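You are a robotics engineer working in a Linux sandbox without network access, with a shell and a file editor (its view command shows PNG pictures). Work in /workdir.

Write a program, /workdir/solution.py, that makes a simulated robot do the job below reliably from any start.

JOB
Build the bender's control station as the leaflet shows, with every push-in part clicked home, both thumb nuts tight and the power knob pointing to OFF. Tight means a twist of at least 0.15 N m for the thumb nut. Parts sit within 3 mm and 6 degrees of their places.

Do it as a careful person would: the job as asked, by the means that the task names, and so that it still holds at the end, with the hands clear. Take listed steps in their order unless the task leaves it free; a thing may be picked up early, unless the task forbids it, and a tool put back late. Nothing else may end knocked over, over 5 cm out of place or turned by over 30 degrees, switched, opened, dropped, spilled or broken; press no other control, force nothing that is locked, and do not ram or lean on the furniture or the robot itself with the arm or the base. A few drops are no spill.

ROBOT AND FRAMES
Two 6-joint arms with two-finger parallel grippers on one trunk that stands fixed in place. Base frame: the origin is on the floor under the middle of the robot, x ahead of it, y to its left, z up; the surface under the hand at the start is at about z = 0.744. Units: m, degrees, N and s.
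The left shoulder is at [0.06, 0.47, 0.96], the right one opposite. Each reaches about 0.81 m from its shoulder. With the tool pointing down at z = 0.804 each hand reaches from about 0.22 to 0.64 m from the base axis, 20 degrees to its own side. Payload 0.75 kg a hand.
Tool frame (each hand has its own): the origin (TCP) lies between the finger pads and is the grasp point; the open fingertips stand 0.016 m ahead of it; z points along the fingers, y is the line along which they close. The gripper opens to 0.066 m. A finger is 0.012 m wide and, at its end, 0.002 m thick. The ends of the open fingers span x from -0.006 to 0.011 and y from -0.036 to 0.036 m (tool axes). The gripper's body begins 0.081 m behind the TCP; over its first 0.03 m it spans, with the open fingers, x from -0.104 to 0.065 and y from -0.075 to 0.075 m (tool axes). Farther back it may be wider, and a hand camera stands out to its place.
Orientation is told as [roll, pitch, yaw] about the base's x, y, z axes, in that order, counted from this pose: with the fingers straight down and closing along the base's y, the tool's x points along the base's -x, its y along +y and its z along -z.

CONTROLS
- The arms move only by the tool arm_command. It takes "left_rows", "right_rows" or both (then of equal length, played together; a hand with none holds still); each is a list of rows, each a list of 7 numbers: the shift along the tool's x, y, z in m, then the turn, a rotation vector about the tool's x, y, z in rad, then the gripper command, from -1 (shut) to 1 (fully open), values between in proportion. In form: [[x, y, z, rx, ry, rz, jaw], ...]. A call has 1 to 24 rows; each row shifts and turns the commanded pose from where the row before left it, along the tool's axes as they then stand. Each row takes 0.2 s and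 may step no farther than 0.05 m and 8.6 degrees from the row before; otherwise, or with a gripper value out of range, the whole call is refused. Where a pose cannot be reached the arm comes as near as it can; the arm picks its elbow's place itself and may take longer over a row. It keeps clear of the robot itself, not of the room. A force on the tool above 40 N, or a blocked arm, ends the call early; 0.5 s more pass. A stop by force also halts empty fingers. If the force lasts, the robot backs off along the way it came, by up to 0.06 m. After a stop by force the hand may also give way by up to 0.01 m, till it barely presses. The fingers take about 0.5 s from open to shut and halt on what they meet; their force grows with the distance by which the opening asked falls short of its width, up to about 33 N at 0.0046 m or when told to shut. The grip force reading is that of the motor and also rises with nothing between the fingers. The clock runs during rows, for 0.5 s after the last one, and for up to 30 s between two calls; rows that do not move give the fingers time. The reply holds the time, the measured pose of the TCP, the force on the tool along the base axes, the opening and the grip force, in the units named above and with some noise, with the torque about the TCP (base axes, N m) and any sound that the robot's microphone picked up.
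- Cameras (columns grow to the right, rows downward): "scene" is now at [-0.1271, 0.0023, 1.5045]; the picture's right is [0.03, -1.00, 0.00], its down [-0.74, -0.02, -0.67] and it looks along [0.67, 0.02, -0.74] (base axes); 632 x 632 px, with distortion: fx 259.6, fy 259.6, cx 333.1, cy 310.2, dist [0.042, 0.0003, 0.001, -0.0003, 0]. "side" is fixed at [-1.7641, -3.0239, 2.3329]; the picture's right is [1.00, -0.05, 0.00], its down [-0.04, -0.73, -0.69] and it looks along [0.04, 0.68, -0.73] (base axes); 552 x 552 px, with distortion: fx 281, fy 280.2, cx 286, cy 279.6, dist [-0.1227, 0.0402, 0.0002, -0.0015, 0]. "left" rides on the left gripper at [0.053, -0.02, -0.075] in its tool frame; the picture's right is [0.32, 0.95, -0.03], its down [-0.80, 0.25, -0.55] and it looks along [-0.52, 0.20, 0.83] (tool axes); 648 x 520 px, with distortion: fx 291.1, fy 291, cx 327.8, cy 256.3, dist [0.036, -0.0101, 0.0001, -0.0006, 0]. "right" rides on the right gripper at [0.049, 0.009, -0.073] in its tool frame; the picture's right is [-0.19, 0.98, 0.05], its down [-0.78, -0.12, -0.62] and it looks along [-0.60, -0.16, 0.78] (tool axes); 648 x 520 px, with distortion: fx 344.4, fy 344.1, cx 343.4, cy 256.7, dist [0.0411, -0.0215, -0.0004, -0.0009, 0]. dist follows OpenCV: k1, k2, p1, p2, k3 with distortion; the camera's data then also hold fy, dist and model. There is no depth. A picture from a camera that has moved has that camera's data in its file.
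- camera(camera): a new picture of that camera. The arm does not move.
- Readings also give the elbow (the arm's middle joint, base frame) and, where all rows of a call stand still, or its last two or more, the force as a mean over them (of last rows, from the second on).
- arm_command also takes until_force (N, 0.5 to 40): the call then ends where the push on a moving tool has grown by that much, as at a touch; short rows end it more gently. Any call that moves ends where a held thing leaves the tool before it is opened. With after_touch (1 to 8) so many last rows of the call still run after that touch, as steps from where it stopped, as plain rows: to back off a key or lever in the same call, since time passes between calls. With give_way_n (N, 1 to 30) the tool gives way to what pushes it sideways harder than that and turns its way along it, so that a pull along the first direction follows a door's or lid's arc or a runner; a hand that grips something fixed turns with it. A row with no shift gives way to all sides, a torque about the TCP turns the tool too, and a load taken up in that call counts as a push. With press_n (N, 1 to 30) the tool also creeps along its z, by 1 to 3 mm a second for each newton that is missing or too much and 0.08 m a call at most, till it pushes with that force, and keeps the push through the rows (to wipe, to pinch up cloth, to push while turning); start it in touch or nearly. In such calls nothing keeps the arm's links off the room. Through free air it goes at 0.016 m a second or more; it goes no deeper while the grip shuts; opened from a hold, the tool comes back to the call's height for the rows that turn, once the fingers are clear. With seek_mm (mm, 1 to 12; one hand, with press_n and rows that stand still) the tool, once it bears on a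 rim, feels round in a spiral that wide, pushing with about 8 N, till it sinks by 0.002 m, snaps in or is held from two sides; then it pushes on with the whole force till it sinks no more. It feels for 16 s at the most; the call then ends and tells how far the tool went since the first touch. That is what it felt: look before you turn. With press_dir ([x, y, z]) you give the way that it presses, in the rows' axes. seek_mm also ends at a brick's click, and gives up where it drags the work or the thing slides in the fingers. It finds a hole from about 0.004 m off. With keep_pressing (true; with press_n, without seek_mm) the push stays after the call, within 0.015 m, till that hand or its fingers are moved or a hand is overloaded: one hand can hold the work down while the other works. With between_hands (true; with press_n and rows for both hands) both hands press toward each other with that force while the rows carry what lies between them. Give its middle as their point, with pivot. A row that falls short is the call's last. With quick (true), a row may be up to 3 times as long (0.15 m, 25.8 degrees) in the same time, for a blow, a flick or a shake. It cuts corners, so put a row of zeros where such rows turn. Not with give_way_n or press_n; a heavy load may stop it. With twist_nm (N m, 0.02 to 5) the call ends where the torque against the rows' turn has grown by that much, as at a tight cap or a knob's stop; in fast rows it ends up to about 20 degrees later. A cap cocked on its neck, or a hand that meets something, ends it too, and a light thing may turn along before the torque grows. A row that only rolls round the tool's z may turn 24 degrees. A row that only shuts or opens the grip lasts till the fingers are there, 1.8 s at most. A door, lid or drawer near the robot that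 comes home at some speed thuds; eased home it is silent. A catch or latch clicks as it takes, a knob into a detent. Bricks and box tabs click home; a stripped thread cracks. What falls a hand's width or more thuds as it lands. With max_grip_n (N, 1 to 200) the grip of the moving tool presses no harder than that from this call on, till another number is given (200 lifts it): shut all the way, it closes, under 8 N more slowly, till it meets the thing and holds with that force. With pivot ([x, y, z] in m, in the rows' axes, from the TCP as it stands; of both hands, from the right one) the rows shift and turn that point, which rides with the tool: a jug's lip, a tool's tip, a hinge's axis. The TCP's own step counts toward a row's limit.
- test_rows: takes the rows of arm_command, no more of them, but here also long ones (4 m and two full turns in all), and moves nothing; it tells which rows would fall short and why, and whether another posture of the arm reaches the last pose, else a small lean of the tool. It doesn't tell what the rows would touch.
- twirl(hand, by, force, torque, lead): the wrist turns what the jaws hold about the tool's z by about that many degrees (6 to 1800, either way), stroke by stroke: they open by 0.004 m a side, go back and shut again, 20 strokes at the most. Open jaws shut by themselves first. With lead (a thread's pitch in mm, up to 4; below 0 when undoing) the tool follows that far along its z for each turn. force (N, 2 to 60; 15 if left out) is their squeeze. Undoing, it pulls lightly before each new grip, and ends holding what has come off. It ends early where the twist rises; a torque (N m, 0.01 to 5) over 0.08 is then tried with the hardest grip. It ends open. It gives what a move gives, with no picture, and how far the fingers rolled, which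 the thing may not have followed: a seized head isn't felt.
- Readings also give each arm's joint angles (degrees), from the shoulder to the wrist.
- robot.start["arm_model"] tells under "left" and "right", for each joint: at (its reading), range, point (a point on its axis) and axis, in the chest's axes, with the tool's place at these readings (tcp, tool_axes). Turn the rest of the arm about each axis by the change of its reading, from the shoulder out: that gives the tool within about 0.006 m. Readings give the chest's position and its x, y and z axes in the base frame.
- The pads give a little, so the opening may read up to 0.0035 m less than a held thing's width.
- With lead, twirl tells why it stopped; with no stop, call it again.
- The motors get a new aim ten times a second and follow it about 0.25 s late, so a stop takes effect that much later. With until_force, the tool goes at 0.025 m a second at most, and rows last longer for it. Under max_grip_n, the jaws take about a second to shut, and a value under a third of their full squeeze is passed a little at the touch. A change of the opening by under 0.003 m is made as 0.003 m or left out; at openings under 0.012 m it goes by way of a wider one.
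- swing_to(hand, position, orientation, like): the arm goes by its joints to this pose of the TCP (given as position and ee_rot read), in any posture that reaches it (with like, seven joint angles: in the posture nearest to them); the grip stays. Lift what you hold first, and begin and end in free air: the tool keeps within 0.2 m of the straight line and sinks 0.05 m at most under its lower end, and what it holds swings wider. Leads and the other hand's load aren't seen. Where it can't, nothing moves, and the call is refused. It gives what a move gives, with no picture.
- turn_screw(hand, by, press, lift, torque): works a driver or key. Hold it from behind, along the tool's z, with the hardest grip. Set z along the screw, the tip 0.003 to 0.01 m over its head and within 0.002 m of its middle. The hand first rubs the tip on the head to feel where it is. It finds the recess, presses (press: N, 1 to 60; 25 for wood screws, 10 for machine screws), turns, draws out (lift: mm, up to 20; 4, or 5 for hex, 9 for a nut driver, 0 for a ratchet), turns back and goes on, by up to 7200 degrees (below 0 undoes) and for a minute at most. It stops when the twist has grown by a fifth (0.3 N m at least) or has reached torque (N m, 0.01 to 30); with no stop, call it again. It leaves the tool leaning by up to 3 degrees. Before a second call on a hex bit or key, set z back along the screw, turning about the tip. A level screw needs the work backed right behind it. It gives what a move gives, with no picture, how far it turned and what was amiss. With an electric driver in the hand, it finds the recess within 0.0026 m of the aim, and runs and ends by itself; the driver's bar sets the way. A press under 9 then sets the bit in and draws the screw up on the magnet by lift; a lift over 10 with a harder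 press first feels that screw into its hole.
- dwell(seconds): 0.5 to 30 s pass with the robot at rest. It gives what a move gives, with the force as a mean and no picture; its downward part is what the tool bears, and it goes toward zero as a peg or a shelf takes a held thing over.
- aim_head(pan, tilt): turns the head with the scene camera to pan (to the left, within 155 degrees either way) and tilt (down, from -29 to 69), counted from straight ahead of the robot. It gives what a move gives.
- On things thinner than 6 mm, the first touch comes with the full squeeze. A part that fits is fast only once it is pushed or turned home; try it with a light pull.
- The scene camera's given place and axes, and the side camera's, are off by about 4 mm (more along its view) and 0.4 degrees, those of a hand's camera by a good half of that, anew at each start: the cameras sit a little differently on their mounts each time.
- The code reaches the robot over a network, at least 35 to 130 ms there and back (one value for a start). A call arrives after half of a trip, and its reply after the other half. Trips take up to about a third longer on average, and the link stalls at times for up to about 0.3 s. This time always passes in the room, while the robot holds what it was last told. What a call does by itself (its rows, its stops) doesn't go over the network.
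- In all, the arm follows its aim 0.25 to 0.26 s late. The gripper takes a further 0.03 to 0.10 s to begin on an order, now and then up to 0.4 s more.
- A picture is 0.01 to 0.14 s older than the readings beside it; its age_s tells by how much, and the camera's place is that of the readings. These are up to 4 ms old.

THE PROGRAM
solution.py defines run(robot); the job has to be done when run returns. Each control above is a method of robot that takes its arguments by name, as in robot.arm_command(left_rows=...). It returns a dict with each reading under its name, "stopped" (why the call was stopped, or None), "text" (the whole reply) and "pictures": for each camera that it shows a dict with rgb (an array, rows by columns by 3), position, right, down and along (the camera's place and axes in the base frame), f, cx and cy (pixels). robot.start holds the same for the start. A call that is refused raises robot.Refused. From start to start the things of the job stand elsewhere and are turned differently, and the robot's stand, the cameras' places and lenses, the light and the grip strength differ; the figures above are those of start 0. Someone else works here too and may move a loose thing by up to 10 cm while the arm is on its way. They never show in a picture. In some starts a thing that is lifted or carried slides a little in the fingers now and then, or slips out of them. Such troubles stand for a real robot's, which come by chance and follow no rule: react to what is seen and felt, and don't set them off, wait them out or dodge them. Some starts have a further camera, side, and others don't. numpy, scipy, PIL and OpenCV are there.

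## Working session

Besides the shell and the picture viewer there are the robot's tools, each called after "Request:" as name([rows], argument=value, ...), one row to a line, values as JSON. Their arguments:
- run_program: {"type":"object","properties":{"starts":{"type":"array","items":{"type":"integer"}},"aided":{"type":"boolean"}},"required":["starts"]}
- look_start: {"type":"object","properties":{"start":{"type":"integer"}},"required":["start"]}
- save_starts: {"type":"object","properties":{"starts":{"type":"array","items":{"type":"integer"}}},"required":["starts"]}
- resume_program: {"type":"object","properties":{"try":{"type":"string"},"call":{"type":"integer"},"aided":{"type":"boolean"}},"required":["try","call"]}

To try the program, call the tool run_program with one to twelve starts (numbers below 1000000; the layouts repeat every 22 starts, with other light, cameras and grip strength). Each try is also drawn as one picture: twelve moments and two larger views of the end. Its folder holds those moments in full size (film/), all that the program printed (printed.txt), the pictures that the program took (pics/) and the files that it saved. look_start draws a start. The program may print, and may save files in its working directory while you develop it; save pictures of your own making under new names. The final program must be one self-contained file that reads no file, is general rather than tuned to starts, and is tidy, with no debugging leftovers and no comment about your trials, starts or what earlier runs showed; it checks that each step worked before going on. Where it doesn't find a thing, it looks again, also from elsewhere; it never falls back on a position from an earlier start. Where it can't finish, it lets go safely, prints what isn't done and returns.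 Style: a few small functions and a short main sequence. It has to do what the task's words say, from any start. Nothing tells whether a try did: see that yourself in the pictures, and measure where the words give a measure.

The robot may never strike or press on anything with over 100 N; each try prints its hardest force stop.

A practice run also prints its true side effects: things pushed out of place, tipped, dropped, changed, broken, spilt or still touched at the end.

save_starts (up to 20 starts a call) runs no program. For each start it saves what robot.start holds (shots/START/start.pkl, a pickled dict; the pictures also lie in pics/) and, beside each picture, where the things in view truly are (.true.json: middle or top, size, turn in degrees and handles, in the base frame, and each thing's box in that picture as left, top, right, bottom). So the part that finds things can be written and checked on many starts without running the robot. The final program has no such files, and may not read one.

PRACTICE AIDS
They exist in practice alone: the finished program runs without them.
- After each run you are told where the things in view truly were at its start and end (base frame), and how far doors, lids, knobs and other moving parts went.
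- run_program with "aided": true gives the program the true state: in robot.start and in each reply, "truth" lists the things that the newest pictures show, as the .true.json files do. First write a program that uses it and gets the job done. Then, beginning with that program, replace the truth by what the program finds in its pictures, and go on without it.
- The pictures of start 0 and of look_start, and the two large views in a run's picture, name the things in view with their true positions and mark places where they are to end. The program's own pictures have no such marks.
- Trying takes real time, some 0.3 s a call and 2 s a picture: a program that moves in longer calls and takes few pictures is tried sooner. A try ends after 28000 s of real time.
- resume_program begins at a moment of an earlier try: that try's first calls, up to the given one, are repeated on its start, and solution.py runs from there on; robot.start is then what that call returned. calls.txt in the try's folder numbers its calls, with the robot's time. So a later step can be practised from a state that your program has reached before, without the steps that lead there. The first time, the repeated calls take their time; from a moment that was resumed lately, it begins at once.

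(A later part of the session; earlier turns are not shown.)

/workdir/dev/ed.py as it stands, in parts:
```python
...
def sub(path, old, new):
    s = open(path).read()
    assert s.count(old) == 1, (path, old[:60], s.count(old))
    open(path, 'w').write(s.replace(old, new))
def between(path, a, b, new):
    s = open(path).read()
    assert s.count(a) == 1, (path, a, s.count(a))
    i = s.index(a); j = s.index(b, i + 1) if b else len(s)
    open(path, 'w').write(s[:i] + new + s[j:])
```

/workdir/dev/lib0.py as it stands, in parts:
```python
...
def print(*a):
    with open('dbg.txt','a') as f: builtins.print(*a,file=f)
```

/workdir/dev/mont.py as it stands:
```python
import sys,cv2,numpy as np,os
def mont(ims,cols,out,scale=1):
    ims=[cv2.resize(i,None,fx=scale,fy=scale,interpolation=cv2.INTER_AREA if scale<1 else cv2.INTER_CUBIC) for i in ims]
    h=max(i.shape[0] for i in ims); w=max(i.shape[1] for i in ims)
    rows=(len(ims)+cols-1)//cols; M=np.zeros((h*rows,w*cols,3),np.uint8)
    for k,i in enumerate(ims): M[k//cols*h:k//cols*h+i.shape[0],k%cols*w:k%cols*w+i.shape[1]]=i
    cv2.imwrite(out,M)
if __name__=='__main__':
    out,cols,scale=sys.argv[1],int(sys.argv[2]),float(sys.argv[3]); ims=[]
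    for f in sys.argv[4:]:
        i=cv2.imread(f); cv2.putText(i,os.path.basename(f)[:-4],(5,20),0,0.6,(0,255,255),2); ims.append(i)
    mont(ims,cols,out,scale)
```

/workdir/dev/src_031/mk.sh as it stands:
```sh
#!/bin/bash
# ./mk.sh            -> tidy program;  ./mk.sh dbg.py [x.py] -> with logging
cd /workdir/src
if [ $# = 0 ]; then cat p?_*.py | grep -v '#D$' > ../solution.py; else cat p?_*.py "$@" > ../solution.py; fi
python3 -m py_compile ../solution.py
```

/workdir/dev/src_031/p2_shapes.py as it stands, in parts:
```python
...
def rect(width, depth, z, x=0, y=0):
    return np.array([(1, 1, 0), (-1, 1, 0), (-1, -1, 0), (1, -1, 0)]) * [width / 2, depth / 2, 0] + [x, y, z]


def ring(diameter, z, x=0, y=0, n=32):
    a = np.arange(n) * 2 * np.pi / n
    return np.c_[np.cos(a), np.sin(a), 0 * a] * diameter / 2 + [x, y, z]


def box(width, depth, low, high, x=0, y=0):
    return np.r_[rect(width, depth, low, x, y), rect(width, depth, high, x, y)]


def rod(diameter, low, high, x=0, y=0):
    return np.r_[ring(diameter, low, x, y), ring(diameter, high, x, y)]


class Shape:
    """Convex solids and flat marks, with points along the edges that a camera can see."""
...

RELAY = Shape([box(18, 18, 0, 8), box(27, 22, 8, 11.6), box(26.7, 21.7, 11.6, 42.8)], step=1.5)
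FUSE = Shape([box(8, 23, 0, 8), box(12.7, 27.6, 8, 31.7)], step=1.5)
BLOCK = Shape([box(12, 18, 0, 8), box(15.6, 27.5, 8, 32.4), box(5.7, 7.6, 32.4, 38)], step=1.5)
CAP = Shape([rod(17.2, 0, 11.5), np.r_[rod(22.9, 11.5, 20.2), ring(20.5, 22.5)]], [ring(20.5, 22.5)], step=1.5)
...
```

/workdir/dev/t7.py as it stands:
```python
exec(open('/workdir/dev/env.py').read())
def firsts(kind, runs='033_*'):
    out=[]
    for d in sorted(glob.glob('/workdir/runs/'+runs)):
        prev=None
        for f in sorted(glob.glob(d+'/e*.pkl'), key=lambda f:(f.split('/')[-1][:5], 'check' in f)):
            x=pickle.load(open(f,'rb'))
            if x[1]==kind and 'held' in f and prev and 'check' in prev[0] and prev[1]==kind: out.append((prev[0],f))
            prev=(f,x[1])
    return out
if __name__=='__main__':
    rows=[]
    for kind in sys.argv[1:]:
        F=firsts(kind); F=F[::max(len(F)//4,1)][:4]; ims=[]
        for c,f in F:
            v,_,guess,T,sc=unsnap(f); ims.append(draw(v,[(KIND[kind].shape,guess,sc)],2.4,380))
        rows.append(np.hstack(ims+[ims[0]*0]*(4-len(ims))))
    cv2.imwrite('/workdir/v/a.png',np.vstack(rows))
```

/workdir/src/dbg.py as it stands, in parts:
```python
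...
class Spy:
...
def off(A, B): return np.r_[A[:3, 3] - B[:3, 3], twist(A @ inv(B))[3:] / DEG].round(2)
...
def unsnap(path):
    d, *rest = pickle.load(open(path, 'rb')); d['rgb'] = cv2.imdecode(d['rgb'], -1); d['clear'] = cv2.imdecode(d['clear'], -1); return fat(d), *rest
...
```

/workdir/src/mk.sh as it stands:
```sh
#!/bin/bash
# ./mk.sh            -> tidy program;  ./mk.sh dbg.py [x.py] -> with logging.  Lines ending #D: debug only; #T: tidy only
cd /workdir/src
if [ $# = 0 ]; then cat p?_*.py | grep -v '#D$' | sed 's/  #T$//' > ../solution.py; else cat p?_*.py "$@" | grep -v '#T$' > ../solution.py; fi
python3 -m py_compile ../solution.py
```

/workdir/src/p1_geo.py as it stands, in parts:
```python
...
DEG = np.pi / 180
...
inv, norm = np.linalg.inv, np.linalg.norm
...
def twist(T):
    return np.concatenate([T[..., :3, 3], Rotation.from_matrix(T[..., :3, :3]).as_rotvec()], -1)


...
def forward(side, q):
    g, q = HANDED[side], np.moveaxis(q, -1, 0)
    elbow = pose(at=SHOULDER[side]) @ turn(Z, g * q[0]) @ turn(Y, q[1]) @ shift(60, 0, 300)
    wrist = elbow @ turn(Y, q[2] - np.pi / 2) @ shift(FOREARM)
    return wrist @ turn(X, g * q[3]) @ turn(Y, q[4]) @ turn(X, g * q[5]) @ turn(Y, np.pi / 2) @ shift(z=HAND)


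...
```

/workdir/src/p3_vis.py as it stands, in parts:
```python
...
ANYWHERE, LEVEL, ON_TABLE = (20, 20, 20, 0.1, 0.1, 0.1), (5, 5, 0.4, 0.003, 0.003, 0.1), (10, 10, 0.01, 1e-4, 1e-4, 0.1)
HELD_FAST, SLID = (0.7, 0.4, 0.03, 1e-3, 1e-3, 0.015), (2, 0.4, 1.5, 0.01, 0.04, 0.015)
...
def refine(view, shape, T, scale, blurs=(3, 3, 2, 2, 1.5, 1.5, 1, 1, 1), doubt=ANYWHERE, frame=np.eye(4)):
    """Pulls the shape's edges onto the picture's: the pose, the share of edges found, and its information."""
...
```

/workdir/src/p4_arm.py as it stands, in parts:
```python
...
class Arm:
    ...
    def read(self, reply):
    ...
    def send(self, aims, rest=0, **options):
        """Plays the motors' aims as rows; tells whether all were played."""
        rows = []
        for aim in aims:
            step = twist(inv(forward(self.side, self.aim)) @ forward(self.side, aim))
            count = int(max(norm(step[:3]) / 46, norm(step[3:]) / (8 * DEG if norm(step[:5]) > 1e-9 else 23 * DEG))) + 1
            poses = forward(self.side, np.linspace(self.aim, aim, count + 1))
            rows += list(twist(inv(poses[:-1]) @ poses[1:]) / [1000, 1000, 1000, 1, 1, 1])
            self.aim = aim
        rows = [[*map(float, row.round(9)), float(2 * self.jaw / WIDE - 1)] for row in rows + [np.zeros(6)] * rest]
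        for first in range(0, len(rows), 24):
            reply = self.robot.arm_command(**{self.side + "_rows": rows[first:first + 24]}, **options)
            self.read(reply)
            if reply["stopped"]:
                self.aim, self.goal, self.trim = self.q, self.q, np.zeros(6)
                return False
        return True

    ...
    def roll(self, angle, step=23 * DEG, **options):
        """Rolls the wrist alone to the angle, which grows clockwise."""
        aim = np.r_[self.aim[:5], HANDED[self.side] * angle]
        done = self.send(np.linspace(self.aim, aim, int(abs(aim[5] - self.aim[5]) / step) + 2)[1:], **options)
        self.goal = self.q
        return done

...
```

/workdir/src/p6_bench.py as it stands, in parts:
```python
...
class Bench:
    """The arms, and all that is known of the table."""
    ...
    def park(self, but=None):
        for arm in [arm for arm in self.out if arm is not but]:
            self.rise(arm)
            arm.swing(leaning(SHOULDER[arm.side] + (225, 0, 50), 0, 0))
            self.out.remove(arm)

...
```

View /workdir/v/a.png

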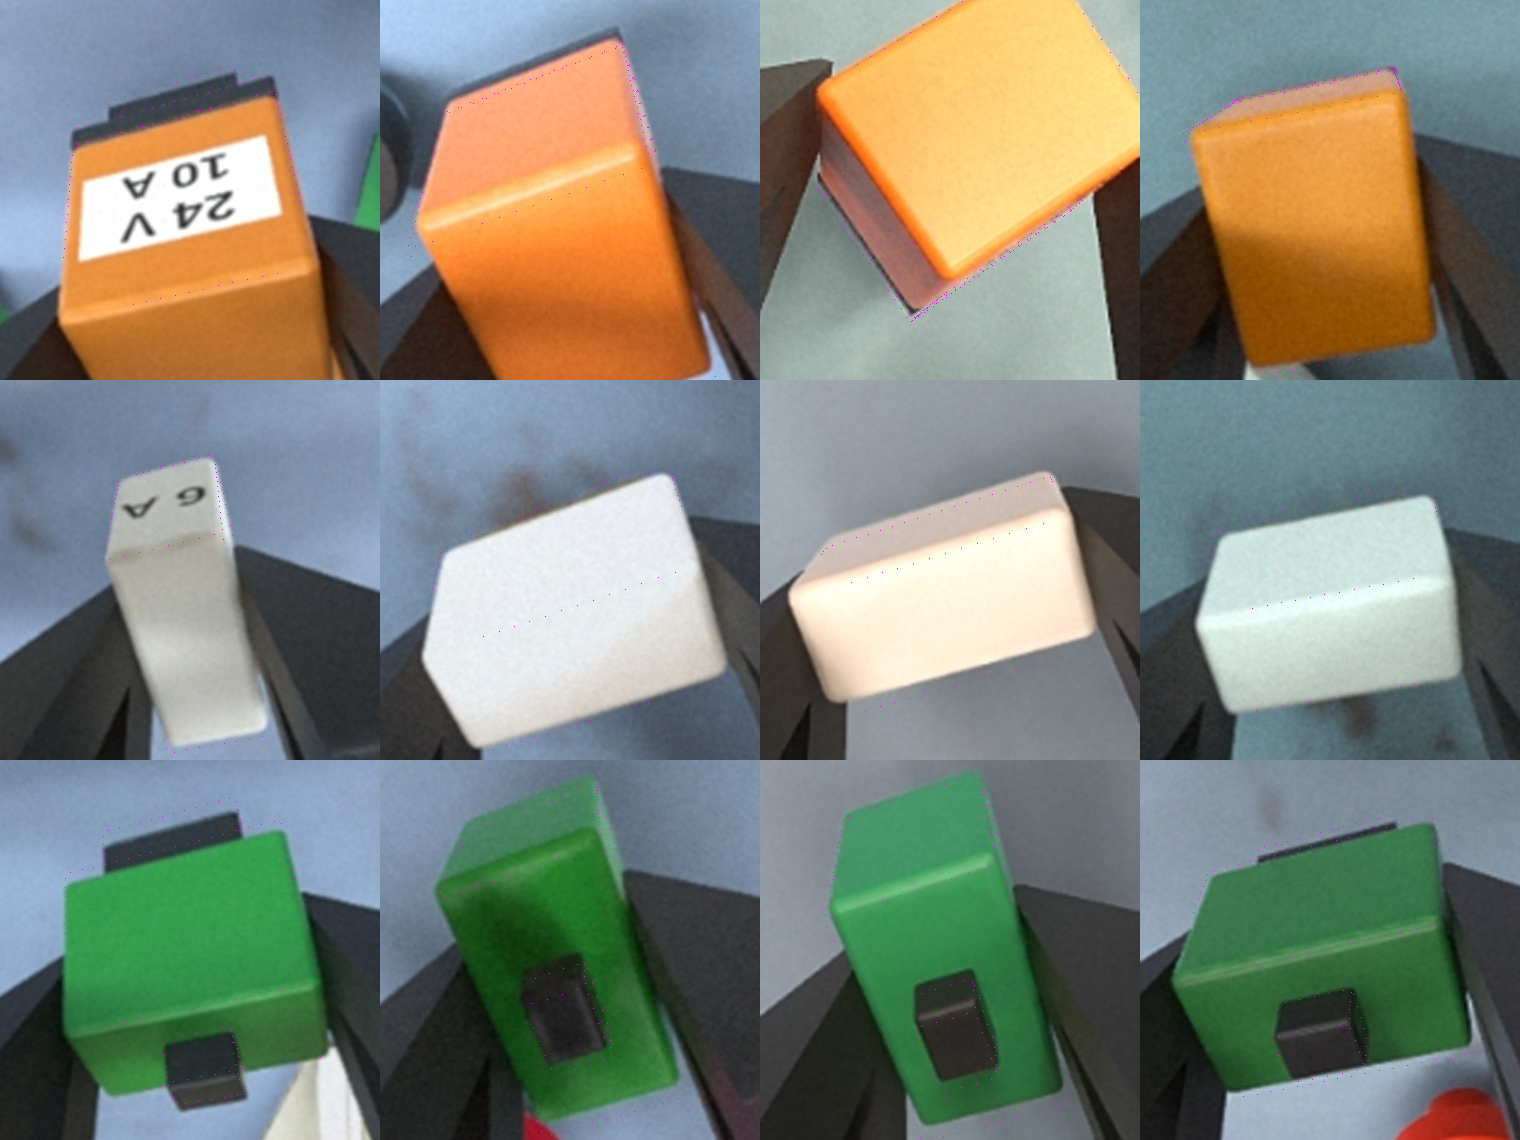

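```bash
cd /workdir/runs; for d in 033_*; do echo "== $d"; grep "pull\|stroke\|wrench\|fit thumb\|TROUBLE.*nut" $d/dbg.txt | awk '/pull/{printf "p%s:%s/%s(%s) ", $3,$4,$NF,$5; next} /wrench/{printf "w%s ", $4; next} /stroke/{n=split($0,a,"]"); split(a[4],b," "); printf "s%s:%s/%s ", b[1],b[2],$NF; next} {printf "\n%s ", $1}' ; echo; done | tr -d ']' | cut -c1-900
```

```text
== 033_start67

[682 p3:0.0/-3.7(-3.3) p5:0.1/-6.3(-3.3) p7:0.6/-7.1(-3.3) s-135:0.09/26.1 s-135:0.01/26.1 s-135:0.07/26.1 s-134:0.06/26.1 s-135:0.06/26.2 s-135:0.06/26.2 s93:-0.06/26.2 w0.26 w0.28 w0.31 w0.35 w0.4 w0.45 
[785 
[798 
[798 
[821 
[821 
[859 
[888 p3:-0.1/4.3(-3.0) p5:-0.2/3.1(-3.0) p7:0.0/(-3.0) p9:0.0/-1.6(-3.0) p11:0.1/-3.6(-3.0) 
== 033_start68

[562 p3:0.0/3.8(-4.3) p5:0.0/1.1(-4.3) p7:0.0/(-4.3) p9:-0.1/-4.6(-4.3) p11:0.2/(-4.3) 
== 033_start69

[578 p3:0.1/-3.9(-3.0) p5:0.0/-5.1(-3.0) p7:-0.1/-7.8(-3.0) s-135:0.03/25.4 s-135:0.01/25.4 s-135:-0.02/25.7 s-134:0.02/25.7 s-135:0.04/25.7 s-134:0.02/25.7 s-135:0.03/25.7 s-41:-0.07/25.7 w0.09 w0.19 w0.21 w0.27 w0.32 w0.36 w0.36 
[685 
[712 
[738 p3:-0.4/-3.6(-2.7) p5:-0.4/-6.1(-2.7) p7:-0.3/-6.5(-2.7) s134:0.08/25.1 s134:0.05/25.1 s134:0.06/25.1 s134:0.07/25.1 s134:0.0/25.1 s133:0.04/25.1 s134:0.05/25.1 s37:-0.06/24.8 w0.24 w0.27 w0.29 w0.31 w0.35 w0.37 w0.41 
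== 033_start70

[766 p3:0.3/-5.2(-4.0) p5:0.1/-7.2(-4.0) p7:0.2/-8.6(-4.0) s-133:0.05/25.0 s-134:0.05/25.0 s-134:0.04/25.0 s-133:0.04/25.0 s-133:-0.01/25.3 s-133:0.05/25.3 s-32:-0.12/25.0 w0.22 w0.24 w0.27 w0.32 w0.35 w0.36 w0.41 
[870 
[898 
[927 p3:0.0/5.3(-3.3) p5:-0.0/5.7(-3.3) p7:-0.1/-1.6(-3.3) p9:-0.0/-1.1(-3.3) p11:0.3/-4.6(-3.3) 
== 033_start71

[626 p3:-0.0/1.9(-2.7) p5:-0.0/(-2.7) p7:-0.1/0.5(-2.7) p9:0.0/-2.2(-2.7) p11:0.1/-4.3(-2.7) 
== 033_start73

[533 p3:0.0/1.5(-4.2) p5:0.1/-5.2(-4.2) p7:0.2/-5.2(-4.2) p9:0.9/-5.7(-4.2) p11:0.7/-6.6(-4.2) 
```

```bash
cd /workdir/dev; cat > t8.py <<'EOF'
src=open('/workdir/dev/t7.py').read().split("if __name__")[0]; exec(src)
M={
'relay':(['relay'],lambda p:Shape([box(p[0],p[0],0,8),box(p[1],p[2],8,p[3]),box(p[4],p[5],p[3],p[6])],step=1.5),[18,27,22,11.6,26.7,21.7,42.8]),
'fuse':(['fuse carrier'],lambda p:Shape([box(p[0],23,0,p[3]),box(p[1],p[2],p[3],p[4])],step=1.5),[8,12.7,27.6,8,31.7]),
'block':(['green contact block','red contact block'],lambda p:Shape([box(p[0],p[1],0,p[4]),box(p[2],p[3],p[4],p[5]),box(p[6],p[7],p[5],p[8])],step=1.5),[12,18,15.6,27.5,8,32.4,5.7,7.6,38]),
}
for name in sys.argv[1:]:
    kinds,make,p=M[name]; p=np.array(p,float); D=[]
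    for k in kinds:
        for c,f in firsts(k): D.append((unsnap(c),unsnap(f)))
    def ev(p,show=False):
        sh=make(p); S=[]
        for (vc,_,_,Tc,sc),(vh,_,guess,_,_) in D:
            T,s1,_=refine(vc,sh,Tc,sc,(1.5,1,1),ON_TABLE)
            T,s2,_=refine(vh,sh,guess,sc,(3,2,1.5,1.5),HELD_FAST,vh.tool); S.append((s1,s2))
            if show:
                a=refine(vh,sh,guess,sc,(3,2,1.5,1,1),HELD_FAST,vh.tool); b=refine(vh,sh,guess,sc,(5,4,3,3,2,2,1.5,1,1),SLID,vh.tool)
                S[-1]=np.r_[s1,a[1],b[1],off(inv(vh.tool)@a[0],inv(vh.tool)@guess)[:2],off(inv(vh.tool)@b[0],inv(vh.tool)@guess)]
        if show: print('mean',np.mean(S,0),'\n  sd',np.std(S,0))
        return np.mean(S)
    best=ev(p); ev(p,True)
    for step in .4,.4,.2,.2,.1:
        for i in range(len(p)):
            for s in -1,1:
                q=p.copy(); q[i]+=s*step; e=ev(q)
                if e>best+5e-4: best,p=e,q; break
    print(name,len(D),p.round(1)); ev(p,True)
EOF
export OMP_NUM_THREADS=1; (python3 t8.py relay fuse > /tmp/a.txt 2>&1 &  python3 t8.py block; wait; cat /tmp/a.txt)
```

```text
mean [ 0.66  0.53  0.65  0.01  0.13 -1.09 -0.12  1.98 -0.02 -0.38  0.26] 
  sd [0.05 0.07 0.07 0.54 0.21 0.92 0.21 0.89 0.25 1.31 0.44]
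block 23 [10.7 18.  15.3 27.3  8.2 31.3  5.3  7.6 37.7]
mean [ 0.73  0.7   0.74 -0.05  0.09 -0.09  0.05  0.27  0.06  0.15  0.15] 
  sd [0.07 0.08 0.08 0.7  0.2  0.9  0.18 0.66 0.24 0.76 0.4 ]
mean [ 0.74  0.64  0.78 -0.06  0.07 -0.6   0.01  1.58  0.18 -0.17  0.07] 
  sd [0.07 0.06 0.05 0.45 0.23 0.67 0.16 0.88 0.3  1.29 0.26]
relay 16 [17.4 26.5 21.8 12.  26.5 21.7 41.6]
mean [0.81 0.73 0.79 0.14 0.15 0.13 0.07 0.28 0.13 0.24 0.02] 
  sd [0.04 0.11 0.05 0.35 0.21 0.6  0.18 1.48 0.32 1.36 0.24]
mean [ 0.76  0.48  0.76 -0.11  0.12 -0.82  0.1   0.49  0.01 -1.88  0.07] 
  sd [0.08 0.14 0.07 0.58 0.11 0.88 0.14 1.11 0.26 1.65 0.2 ]
fuse 22 [ 6.7 12.9 27.7  8.5 30.5]
mean [ 0.8   0.7   0.78 -0.09  0.13 -0.21  0.12  0.02  0.08 -0.07  0.09] 
  sd [0.08 0.09 0.07 0.55 0.11 0.65 0.12 1.11 0.22 1.15 0.24]
```

```bash
cd /workdir/dev; python3 - <<'EOF'
from ed import *
sub('p2_shapes.py', "[box(18, 18, 0, 8), box(27, 22, 8, 11.6), box(26.7, 21.7, 11.6, 42.8)]", "[box(17.6, 17.6, 0, 8), box(26.6, 21.8, 8, 12), box(26.5, 21.7, 12, 41.7)]")
sub('p2_shapes.py', "[box(8, 23, 0, 8), box(12.7, 27.6, 8, 31.7)]", "[box(7, 23, 0, 8.4), box(12.8, 27.7, 8.4, 30.6)]")
sub('p2_shapes.py', "[box(12, 18, 0, 8), box(15.6, 27.5, 8, 32.4), box(5.7, 7.6, 32.4, 38)]", "[box(11, 18, 0, 8.2), box(15.3, 27.3, 8.2, 31.3), box(5.3, 7.6, 31.3, 37.7)]")
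between('p4_arm.py', "            step = twist(inv(forward(self.side, self.aim))", "            poses = forward(", '''            way = forward(self.side, np.linspace(self.aim, aim, 9))
            shifted, turned = 8 * norm(twist(inv(way[:-1]) @ way[1:]).reshape(-1, 2, 3), axis=2).max(0)
            count = int(max(shifted / 46, turned / ((23 if (aim == self.aim)[:5].all() else 8) * DEG))) + 1
''')
EOF
cat > /workdir/src/x1.py <<'EOF'

def run(robot):
    robot = Spy(robot); b = Bench(robot); a = b.arms[1]; b.park()
    def show(t): print(t, (a.aim / DEG).round(1), (a.q / DEG).round(1), [l for l in robot.last['text'].split('\n') if 'reach' in l])
    a.roll(160 * DEG); show('160'); a.roll(195 * DEG); show('195'); a.roll(150 * DEG); show('150'); a.roll(0); show('0')
    q0 = a.aim.copy(); q = q0.copy(); q[2] = 175 * DEG; q[4] = 30 * DEG; q[1] = -25 * DEG
    a.send([q]); show('elbow'); a.send([q0]); show('back')
EOF
cd /workdir/src; ./mk.sh dbg.py x1.py
cd ../dev; python3 - <<'EOF'
s=open('t8.py').read()
s=s.replace("M={","""M={
'cap':(['green button cap','black button cap'],lambda p:Shape([rod(p[0],0,p[1]),np.r_[rod(p[2],p[1],p[3]),ring(p[4],p[5])]],[ring(p[4],p[5])],step=1.5),[17.2,11.5,22.9,20.2,20.5,22.5]),
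'stop':(['stop button cap'],lambda p:Shape([rod(17.2,0,11.5),rod(24,11.5,p[0]),np.r_[rod(p[1],p[0],p[2]),ring(p[3],p[4])]],step=1.5),[17,34.9,26.6,22.5,32]),
'lens':(['lamp lens'],lambda p:Shape([np.r_[rod(p[0],0,p[1]),ring(p[2],p[3])]],[ring(p[2],p[3])],step=1.5),[26,18.8,20.4,24]),
'bulb':(['pilot bulb'],lambda p:Shape([rod(p[0],0,p[1]),np.r_[rod(p[2],p[1],p[3]),ring(p[4],p[5])]],[ring(p[4],p[5])],step=1.5),[9.8,9,12.5,17.5,8.2,21]),
'nut':(['thumb nut'],lambda p:Shape([rod(14,0,p[0]),rod(p[1],p[0],p[2])],[ring(p[3],p[2],n=16)],step=1.5),[4.8,23.9,16.5,6.2]),
'knob':(['power knob'],lambda p:Shape([box(8,14,0,p[0]),rod(p[1],p[0],p[2]),np.array([(x,y,z) for x,y in ((p[3],p[4]),(-p[3],p[4]),(-p[3],p[5]),(0,p[6]),(p[3],p[5])) for z in (p[2],p[7])])],[rect(p[8],p[9],p[7],0,p[10])],step=1.5),[11.5,27.9,16.5,5.9,-16,9,18.8,30,2.9,14.8,10.1]),""")
open('t8.py','w').write(s)
EOF
export OMP_NUM_THREADS=1; (python3 t8.py nut stop > /tmp/a.txt 2>&1 &  python3 t8.py lens cap; wait; cat /tmp/a.txt)
```

```text
mean [ 0.75  0.57  0.83  0.57 -0.07 -0.1  -0.3   2.33  0.16  0.98 -0.09] 
  sd [0.01 0.01 0.   0.36 0.24 0.32 0.25 0.06 0.04 0.08 0.  ]
lens 2 [26.1 19.3 20.  23.2]
mean [ 0.85  0.76  0.82  0.55 -0.01  0.34 -0.11  0.68  0.19  0.68  0.  ] 
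  sd [0.01 0.   0.02 0.36 0.26 0.3  0.23 0.11 0.06 0.06 0.06]
mean [ 0.53  0.55  0.74  0.1   0.12 -0.24  0.06  1.66  0.27  1.44 -0.01] 
  sd [0.   0.03 0.02 0.12 0.05 0.17 0.   0.24 0.02 0.3  0.01]
cap 2 [15.9 10.9 22.5 20.1 20.1 22.1]
mean [ 0.6   0.76  0.77 -0.04  0.01 -0.17  0.03  0.34  0.05  0.17  0.  ] 
  sd [0.03 0.02 0.03 0.19 0.01 0.03 0.02 0.32 0.03 0.05 0.  ]
mean [ 0.68  0.58  0.62  0.31  0.06 -0.52  0.09  1.04  0.01 -0.88 -0.02] 
  sd [0.04 0.05 0.06 0.41 0.18 0.54 0.11 0.66 0.09 0.25 0.04]
nut 18 [ 5.2 24.  16.1  6.6]
mean [ 0.69  0.66  0.67  0.1   0.07  0.    0.05  0.21  0.01  0.08 -0.02] 
  sd [0.03 0.05 0.05 0.44 0.17 0.41 0.13 0.43 0.04 0.26 0.04]
mean [ 0.65  0.51  0.88 -0.25  0.13 -0.6   0.01  1.57 -0.04  0.39 -0.07] 
  sd [0.1  0.   0.   0.81 0.15 1.16 0.08 0.11 0.07 0.48 0.01]
stop 2 [17.3 34.5 26.1 23.  32. ]
mean [ 0.85  0.87  0.88 -0.02  0.2  -0.27  0.14  0.09  0.14 -0.57 -0.04] 
  sd [0.   0.   0.   0.86 0.12 1.14 0.09 0.15 0.11 0.53 0.  ]
```

Request:
run_program(starts=[67], aided=true)

```text
start 67: the program ran to its end; ended at 16 s after 8 calls; force stops 0; side effects: none; picture: runs/034_start67/film.png
truly, at the start (base frame, m): control station base middle [0.448, 0.147, 0.78], turned -79.0 degrees; control station cover middle [0.508, 0.463, 0.778], turned -87.0 degrees; plug-in relay middle [0.552, -0.142, 0.763], turned -60.0 degrees; plug-in relay middle [0.623, -0.101, 0.763], turned -89.0 degrees; fuse carrier middle [0.533, -0.054, 0.757], turned -53.0 degrees; fuse carrier middle [0.415, -0.032, 0.757], turned 108.0 degrees; fuse carrier middle [0.703, -0.219, 0.757], turned 5.0 degrees; green contact block middle [0.572, -0.086, 0.761], turned 105.0 degrees; green contact block middle [0.638, -0.184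, 0.761], turned 35.0 degrees; red contact block middle [0.372, -0.07, 0.761], turned -106.0 degrees; green button cap middle [0.47, -0.202, 0.752], turned -64.0 degrees; black button cap middle [0.518, -0.111, 0.752], turned -89.0 degrees; stop button cap middle [0.435, -0.095, 0.757], turned -64.0 degrees; power knob middle [0.57, 0.009, 0.756], turned -100.0 degrees; pilot bulb middle [0.374, 0.375, 0.752], turned -71.0 degrees; lamp lens middle [0.249, 0.48, 0.753], turned -86.0 degrees
truly, at the end (base frame, m): control station base middle [0.448, 0.147, 0.78], turned -79.0 degrees; control station cover middle [0.508, 0.463, 0.778], turned -87.0 degrees; plug-in relay middle [0.552, -0.142, 0.763], turned -60.0 degrees; plug-in relay middle [0.623, -0.101, 0.763], turned -89.0 degrees; fuse carrier middle [0.533, -0.054, 0.757], turned -53.0 degrees; fuse carrier middle [0.415, -0.032, 0.757], turned 108.0 degrees; fuse carrier middle [0.703, -0.219, 0.757], turned 5.0 degrees; green contact block middle [0.572, -0.086, 0.761], turned 105.0 degrees; green contact block middle [0.638, -0.184, 0.761], turned 35.0 degrees; red contact block middle [0.372, -0.07, 0.761], turned -106.0 degrees; green button cap middle [0.47, -0.202, 0.752], turned -64.0 degrees; black button cap middle [0.518, -0.111, 0.752], turned -89.0 degrees; stop button cap middle [0.435, -0.095, 0.757], turned -64.0 degrees; power knob middle [0.57, 0.009, 0.756], turned -100.0 degrees; pilot bulb middle [0.374, 0.375, 0.752], turned -71.0 degrees; lamp lens middle [0.249, 0.48, 0.753], turned -86.0 degrees
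160 [ -0.1 -25.9 123.8   0.   80.5 160. ] [ -0.3 -24.9 123.5   0.2  80.8 159.3] []
195 [ -0.1 -25.9 123.8   0.   80.5 195. ] [ -0.7 -24.8 123.5   0.1  80.8 175.2] ['right hand out of reach, approached as far as the arm can: row 2 (row 2: joint 6 at its end (1 is at the shoulder); short by 0.001 m and 17.0 degrees)']
150 [ -0.1 -25.9 123.8   0.   80.5 150. ] [ -0.7 -24.8 123.6   0.2  80.8 131.5] []
0 [ -0.1 -25.9 123.8   0.   80.5   0. ] [ -0.8 -24.9 123.7   0.4  80.6 -19. ] []
elbow [ -0.1 -25.  175.    0.   30.    0. ] [-12.1 -23.8 158.6   0.3  44.6 -31. ] ["right hand out of reach, approached as far as the arm can: row 5 (row 5: the arm would meet the robot's body; short by 0.033 m and 0.0 degrees)"]
back [ -0.1 -25.9 123.8   0.   80.5   0. ] [  3.3 -16.4 107.3   0.3  87.8 -15.2] []
```

```bash
cd /workdir/runs; awk -F'[][]' '$2>=398 && $2<=500' 033_start67/dbg.txt | grep -v measure | cut -c1-130
```

```text
[399]  check fuse carrier 0.83 [-0.33  0.61 -0.    0.   -0.   -2.05]
[404]  grip [-0.34 -0.37 -0.02 -0.02  0.14  0.17] [-9.  -6.6  1.2]
[405]  gripped 12.9 of 13.7 [-1.65 -0.73  0.1   0.25 -0.17  0.05] N 32.7
[407]  held fuse carrier 0.45 0.64 SLID [-0.91  0.31  0.41] [-1.73  0.34  0.59 -1.1   1.49 -0.25] 12.9
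[411]  held fuse carrier 0.62 0.65  [-0.01  0.    0.02] [-1.58  0.07  0.81 -0.17 -4.61 -0.41] 12.9
[411]  check base 0.72 [ 0.16 -0.44 -0.34  0.16  0.09  0.01]
[418]   land 5 [-1.22 -0.07] 9.6 -> [3.55 2.27] sunk -8.3 -3.5 3 [ -8.8 -11.2  24.8]
[419]   press 4 [ 5.11  4.14 16.78] [ -8.81 -11.34  20.59]
[420]   press 8 [ 5.01  3.72 16.66] [-5.69 -7.14 22.91]
[421]   press 12 [ 5.29  3.14 16.55] [-5.45 -8.41 26.45]
[428]   land 5 [1.9  0.82] 0.2 -> [1.96 0.81] sunk -0.2 -3.5 3 [ 1.3 -0.5 11.5]
[429]   press 4 [1.79 1.26 8.83] [-3.68 -5.93 11.77]
[430]   press 8 [1.84 1.17 8.91] [-2.44 -4.33 14.14]
[431]   press 12 [1.51 0.75 8.65] [-3.68 -5.51 16.81]
[437]   land 4 [ 0.1  -0.02] 3.3 -> [-0.29 -0.09] sunk 0.4 -3.5 0.7 [-1.4 -1.7  6.6]
[438]   press 4 [-0.47 -0.78  8.21] [-1.15 -1.9   6.8 ]
[439]   press 8 [-0.04 -0.71  8.09] [-0.77 -1.3  11.83]
[440]   press 12 [ 0.03 -0.76  8.07] [-0.42 -0.83 19.92]
[442]   land 0 [-0.45 -0.03] 3.6 -> [-0.4  -0.06] sunk -3.6 -3.5 1.4 [-2.4 -2.   8.8]
[443]   press 4 [ 0.61  1.64 12.14] [-3.64 -5.31  8.15]
[444]   press 8 [ 0.78  1.49 12.22] [-1.92 -2.8  14.91]
[445]   press 12 [ 0.87  1.49 12.3 ] [-3.07 -4.82 16.63]
[452]   land 4 [ 0.17 -0.12] 3.9 -> [-0.23  0.19] sunk 0.3 -6.5 2.0 [-0.2  2.6 10.6]
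[453]   press 4 [-1.11  0.05  8.35] [-2.59 -3.52  5.58]
[454]   press 8 [-1.05 -0.08  8.42] [-0.84 -0.55 10.72]
[455]   press 12 [-0.95 -0.06  8.43] [-0.33 -0.74 17.05]
[459]   land 1 [ 0.03 -0.41] 5.9 -> [-0.86 -0.8 ] sunk 4.9 -6.5 0.7 [-0.5  0.   2.4]
[460]   press 4 [-0.98 -2.8   3.68] [-0.82 -1.4   5.42]
[461]   press 8 [-0.69 -2.72  3.69] [1.15 1.55 8.9 ]
[462]   press 12 [-0.39 -2.41  3.69] [ 1.06  0.67 16.39]
[463]   press 16 [-0.29 -2.38  3.7 ] [ 1.88  2.71 22.75]
[464]   press 20 [ 0.02 -2.46  3.71] [ 2.18  2.81 22.75]
[465]   press 24 [ 0.48 -2.57  3.65] [ 2.77  4.51 27.52]
[466]   press 28 [ 0.58 -2.67  3.66] [ 2.13  2.78 30.93]
[477]   top 6 [3.6  1.87 7.67] [-1.21 -2.36  9.56]
[478]   top 9 [4.36 0.92 7.32] [-1.17 -3.68 13.97]
[479]   top 12 [4.47 0.9  7.29] [-1.74 -2.18 16.77]
[480]   top 15 [4.47 0.8  7.39] [-0.08 -1.01 19.62]
[481]   top 18 [4.58 0.77 7.37] [ 2.04  0.23 25.13]
[482]   top 21 [4.68 0.67 7.47] [ 1.05  0.18 27.96]
[483]   top 24 [4.7  0.52 7.42] [ 1.96  2.04 28.55]
[484]   top 27 [4.9  0.46 7.48] [ 3.33  3.74 34.4 ]
[485]   top 30 [4.91 0.35 7.48] [ 3.79  4.03 36.6 ]
[488] ===== fit fuse carrier (71, 31, 10) cpu 170
[490] LIFT fuse carrier [ 706. -201.  757.] right lean 38 [  24.   64.   49.  -15.   37. -151.]
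[494]  check fuse carrier 0.79 [ 7.41 -6.75  0.    0.   -0.   -1.93]
[494] TROUBLE the fuse carrier has moved
[494] ===== fit fuse carrier (71, 31, 10) cpu 173
[495] LIFT fuse carrier [ 713. -208.  757.] right lean 38 [  23.   65.   45.  -16.   39. -150.]
[498]  check fuse carrier 0.79 [-0.15 -0.11  0.    0.   -0.   -0.13]
```

```bash
cd /workdir/runs/033_start67; grep LIFT dbg.txt | cut -c1-110 | sed -n 5,12p; ls d04* d05[0-3]* | tr '\n' ' '; python3 ../../dev/mont.py /workdir/v/a.png 2 0.8 d0407_held.jpg d0411_held.jpg d0411_check.jpg $(ls d05[0-4]*_held.jpg | sed -n 2p)
```

```text
[309] LIFT relay [633. -89. 763.] right lean 38 [ 38.  66.  40. -27.  51.  54.]
[334] LIFT relay [ 548. -168.  764.] right lean 0 [  30.   57.   51.    4.   76. -151.]
[366] LIFT fuse carrier [ 300. -221.  757.] right lean 0 [ 43.  22. 122.   4.  40.  44.]
[396] LIFT fuse carrier [540. -46. 757.] right lean 15 [39. 64. 38.  3. 66.  1.]
[490] LIFT fuse carrier [ 706. -201.  757.] right lean 38 [  24.   64.   49.  -15.   37. -151.]
[495] LIFT fuse carrier [ 713. -208.  757.] right lean 38 [  23.   65.   45.  -16.   39. -150.]
[522] LIFT fuse carrier [ 570. -279.  758.] right lean 0 [ 18.  52.  62.   4.  69. -41.]
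[555] LIFT green contact block [ 645. -168.  760.] right lean 23 [ 24.  63.  43.   8.  55. -11.]
d0407_held.jpg d0411_check.jpg d0411_held.jpg d0494_check.jpg d0498_check.jpg d0506_held.jpg d0513_held.jpg d0521_check.jpg d0526_check.jpg d0537_held.jpg 
```

View /workdir/v/a.png

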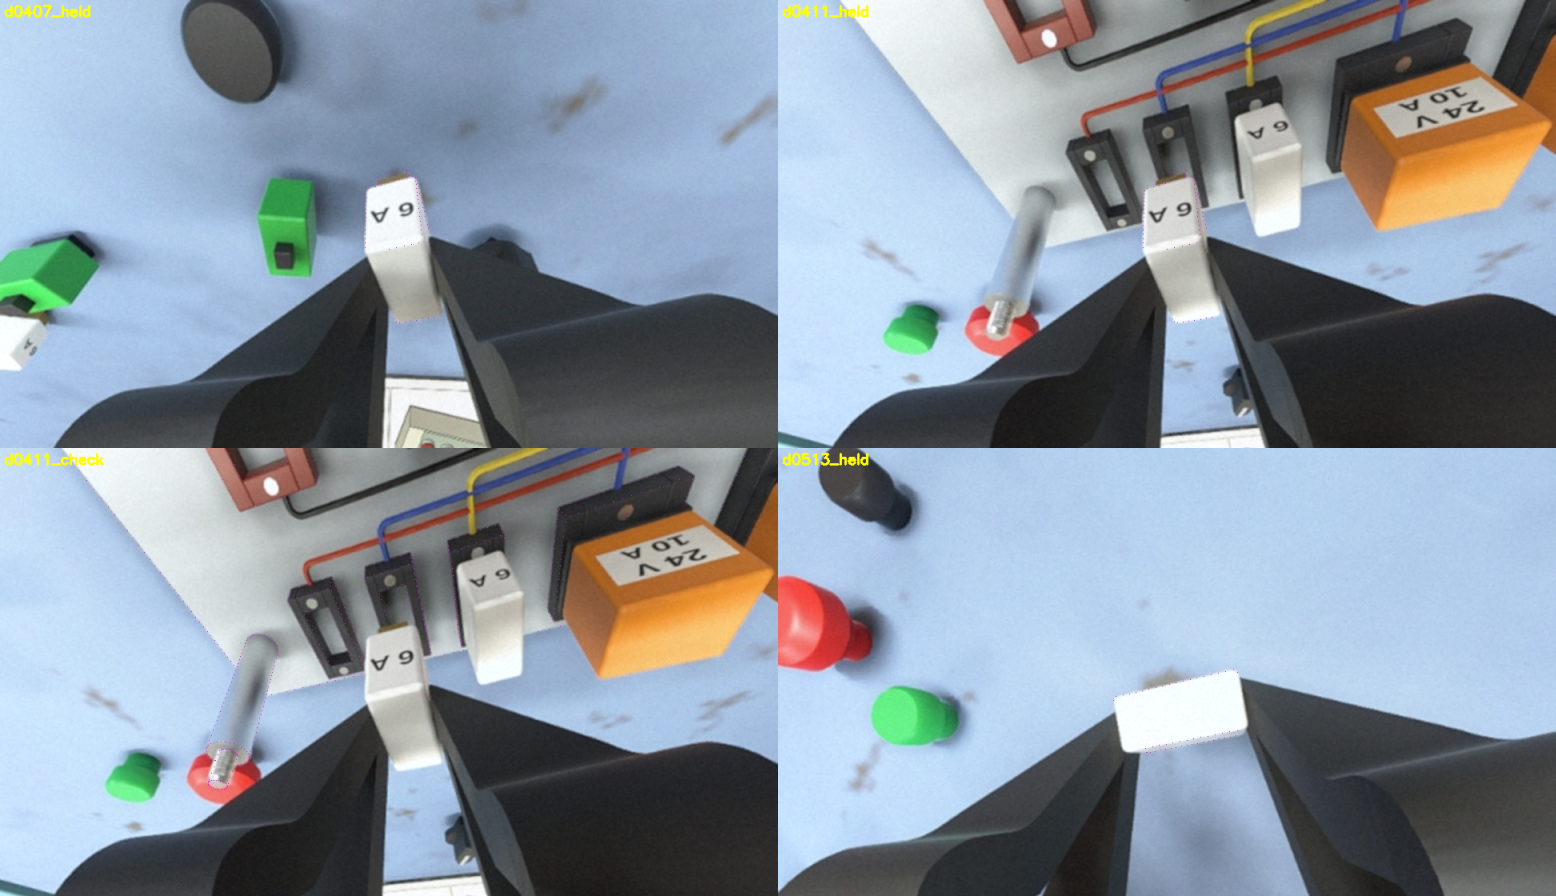

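```bash
cd /workdir/runs/033_start67; awk -F'[][]' '$2>=535 && $2<=682' dbg.txt | grep -v "measure\|press [0-9]" | cut -c1-130; ls d054* d06[0-8]* | tr '\n' ' '; python3 ../../dev/mont.py /workdir/v/a.png 2 0.8 $(ls d054*_held.jpg | head -1) $(ls d06[0-5]*_held.jpg | tail -1)
```

```text
[535]  gripped 29.0 of 29.8 [ 0.17 -0.31 -0.45 -0.02 -0.13 -0.02] N 33.2
[537]  held fuse carrier 0.51 0.72 SLID [0.2  0.16 0.05] [-0.39  0.17 -1.12  0.19 -4.23 -0.1 ] 29.0
[541]  held fuse carrier 0.67 0.66  [ 0.21  0.13 -0.14] [ 0.12  0.1   0.23  0.08  0.13 -0.02] 29.0
[541]  check base 0.67 [-0.32 -0.78  0.32 -0.08 -0.26 -0.51]
[546]   land 2 [0.09 0.55] 5.0 -> [0.12 1.18] sunk 1.4 -6.5 1.3 [-3.  -3.7  7.2]
[551]    >> heard: snap
[554] ===== fit green contact block (-22.5, -26, 10) cpu 178
[555] LIFT green contact block [ 645. -168.  760.] right lean 23 [ 24.  63.  43.   8.  55. -11.]
[558]  check green contact block 0.75 [ 2.93 -3.99  0.   -0.   -0.    0.88]
[566]  grip [ 0.93  1.3   0.96 -0.05  0.18  0.09] [-9.1 -4.2  2.4]
[567]  gripped 29.0 of 29.7 [-0.15  1.78  1.    0.11 -0.03 -0.02] N 32.5
[569]  held green contact block 0.58 0.68  [-0.87 -0.07 -0.24] [-1.78 -0.15 -0.07  0.43 -2.06  0.03] 29.0
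[573]  held green contact block 0.58 0.64  [-0.12 -0.02 -0.3 ] [-0.81 -0.07 -0.17  0.37 -1.88  0.05] 29.0
[573]  check base 0.75 [-1.13  0.08 -0.36 -0.12  0.38 -0.04]
[581]   land 5 [-0.46  0.56] 5.1 -> [0.19 1.53] sunk 2.6 -6.5 1.3 [-0.6 -0.5  1.7]
[585]    >> heard: snap
[588] ===== fit green contact block (22.5, -26, 10) cpu 179
[589] LIFT green contact block [578. -74. 760.] right lean 23 [  38.   61.   49.   -8.   54. -151.]
[592]  check green contact block 0.78 [ 0.09 -3.18  0.   -0.   -0.   -0.04]
[597]  grip [-0.26  0.    0.35  0.32  0.03  0.01] [-6.5 -6.   1.7]
[598]  gripped 16.1 of 16.8 [ 1.58  0.53  1.09  0.09  0.42 -0.2 ] N 32.7
[600]  held green contact block 0.57 0.81 SLID [ 1.16 -0.15  0.36] [-0.21 -0.13  2.55 -0.04 -0.65 -0.79] 16.1
[606]  held green contact block 0.74 0.74  [-0.14 -0.02 -0.33] [ 0.2   0.03 -0.02 -0.1   0.46 -0.29] 16.1
[606]  check base 0.72 [-0.28  0.08  0.31  0.17 -0.14  0.05]
[610]   land 2 [-0.22 -0.51] 3.9 -> [1.42 1.81] sunk 4.2 -3.5 0.8 [ 0.3 -0.7  1. ]
[615]    >> heard: snap
[618] ===== fit red contact block (67.5, -26, 10) cpu 180
[619] LIFT red contact block [ 368. -226.  760.] right lean 0 [ 36.  28. 110.   4.  45.  36.]
[622]  check red contact block 0.77 [-0.8  -0.42 -0.    0.   -0.   -0.22]
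[627]  grip [ 0.04 -0.74  0.22 -0.16 -0.15 -0.11] [1.2 0.8 1.3]
[628]  gripped 29.0 of 29.7 [ 0.32 -1.18  1.63  0.11 -0.14 -0.03] N 33.3
[630]  held red contact block 0.56 0.71  [-0.12  0.23  0.02] [-2.2  -0.12  1.97  0.13 -1.12  0.28] 29.0
[635]  held red contact block 0.57 0.70  [-0.57 -0.09 -0.12] [-1.72 -0.29  2.3  -0.14  0.32 -0.08] 29.0
[635]  check base 0.78 [ 1.02 -0.04 -0.07 -0.06  0.06  0.13]
[642]   land 5 [0.17 0.24] 4.7 -> [0.44 1.16] sunk 2.7 -3.5 1.5 [ 0.9 -0.4  0.7]
[647]    >> heard: snap
[650] ===== fit cover (0, 0, 5.5) cpu 181
[651] LIFT cover [506. 471. 778.] left lean 0 [  4.  27. 100.   3.  53. -51.]
[656]  check cover 0.83 [ 0.91 -1.13  0.92 -0.06 -0.32 -0.27]
[662]  grip [ 0.65 -1.72 -0.05  0.15  0.03  0.18] [-0.5 -0.4  1.7]
[663]  gripped 30.9 of 30.7 [ 0.67 -1.59  0.15  0.16  0.03  0.18] N 33.1
[665]  held cover 0.69 0.76  [0.74 0.27 0.14] [ 1.14  0.33 -0.48 -0.08 -0.12  0.03] 30.9
[670]  held cover 0.73 0.77  [ 0.04  0.11 -0.05] [ 0.32  0.05 -0.39 -0.14 -0.01 -0.13] 30.9
[677]   land 5 [ 0.34 -0.2 ] 5.1 -> [ 1.24 -0.02] sunk 5.2 -3.5 0.3 [-1.4  1.5 -2.4]
[679]  held cover 0.76 0.77  [-0.1  -0.14  0.19] [ 0.1  -0.27 -0.22  0.08  0.11  0.16] 30.9
[679]   cover [ 0.29 -0.01  0.46  0.13  0.02 -0.28] [ 0.5 -0.2 12.5]
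[682] ===== fit thumb nut (-100, 32, 60) cpu 182
d0541_check.jpg d0541_held.jpg d0600_held.jpg d0606_check.jpg d0606_held.jpg d0622_check.jpg d0630_held.jpg d0635_check.jpg d0635_held.jpg d0656_check.jpg d0665_held.jpg d0670_held.jpg d0679_held.jpg 
```

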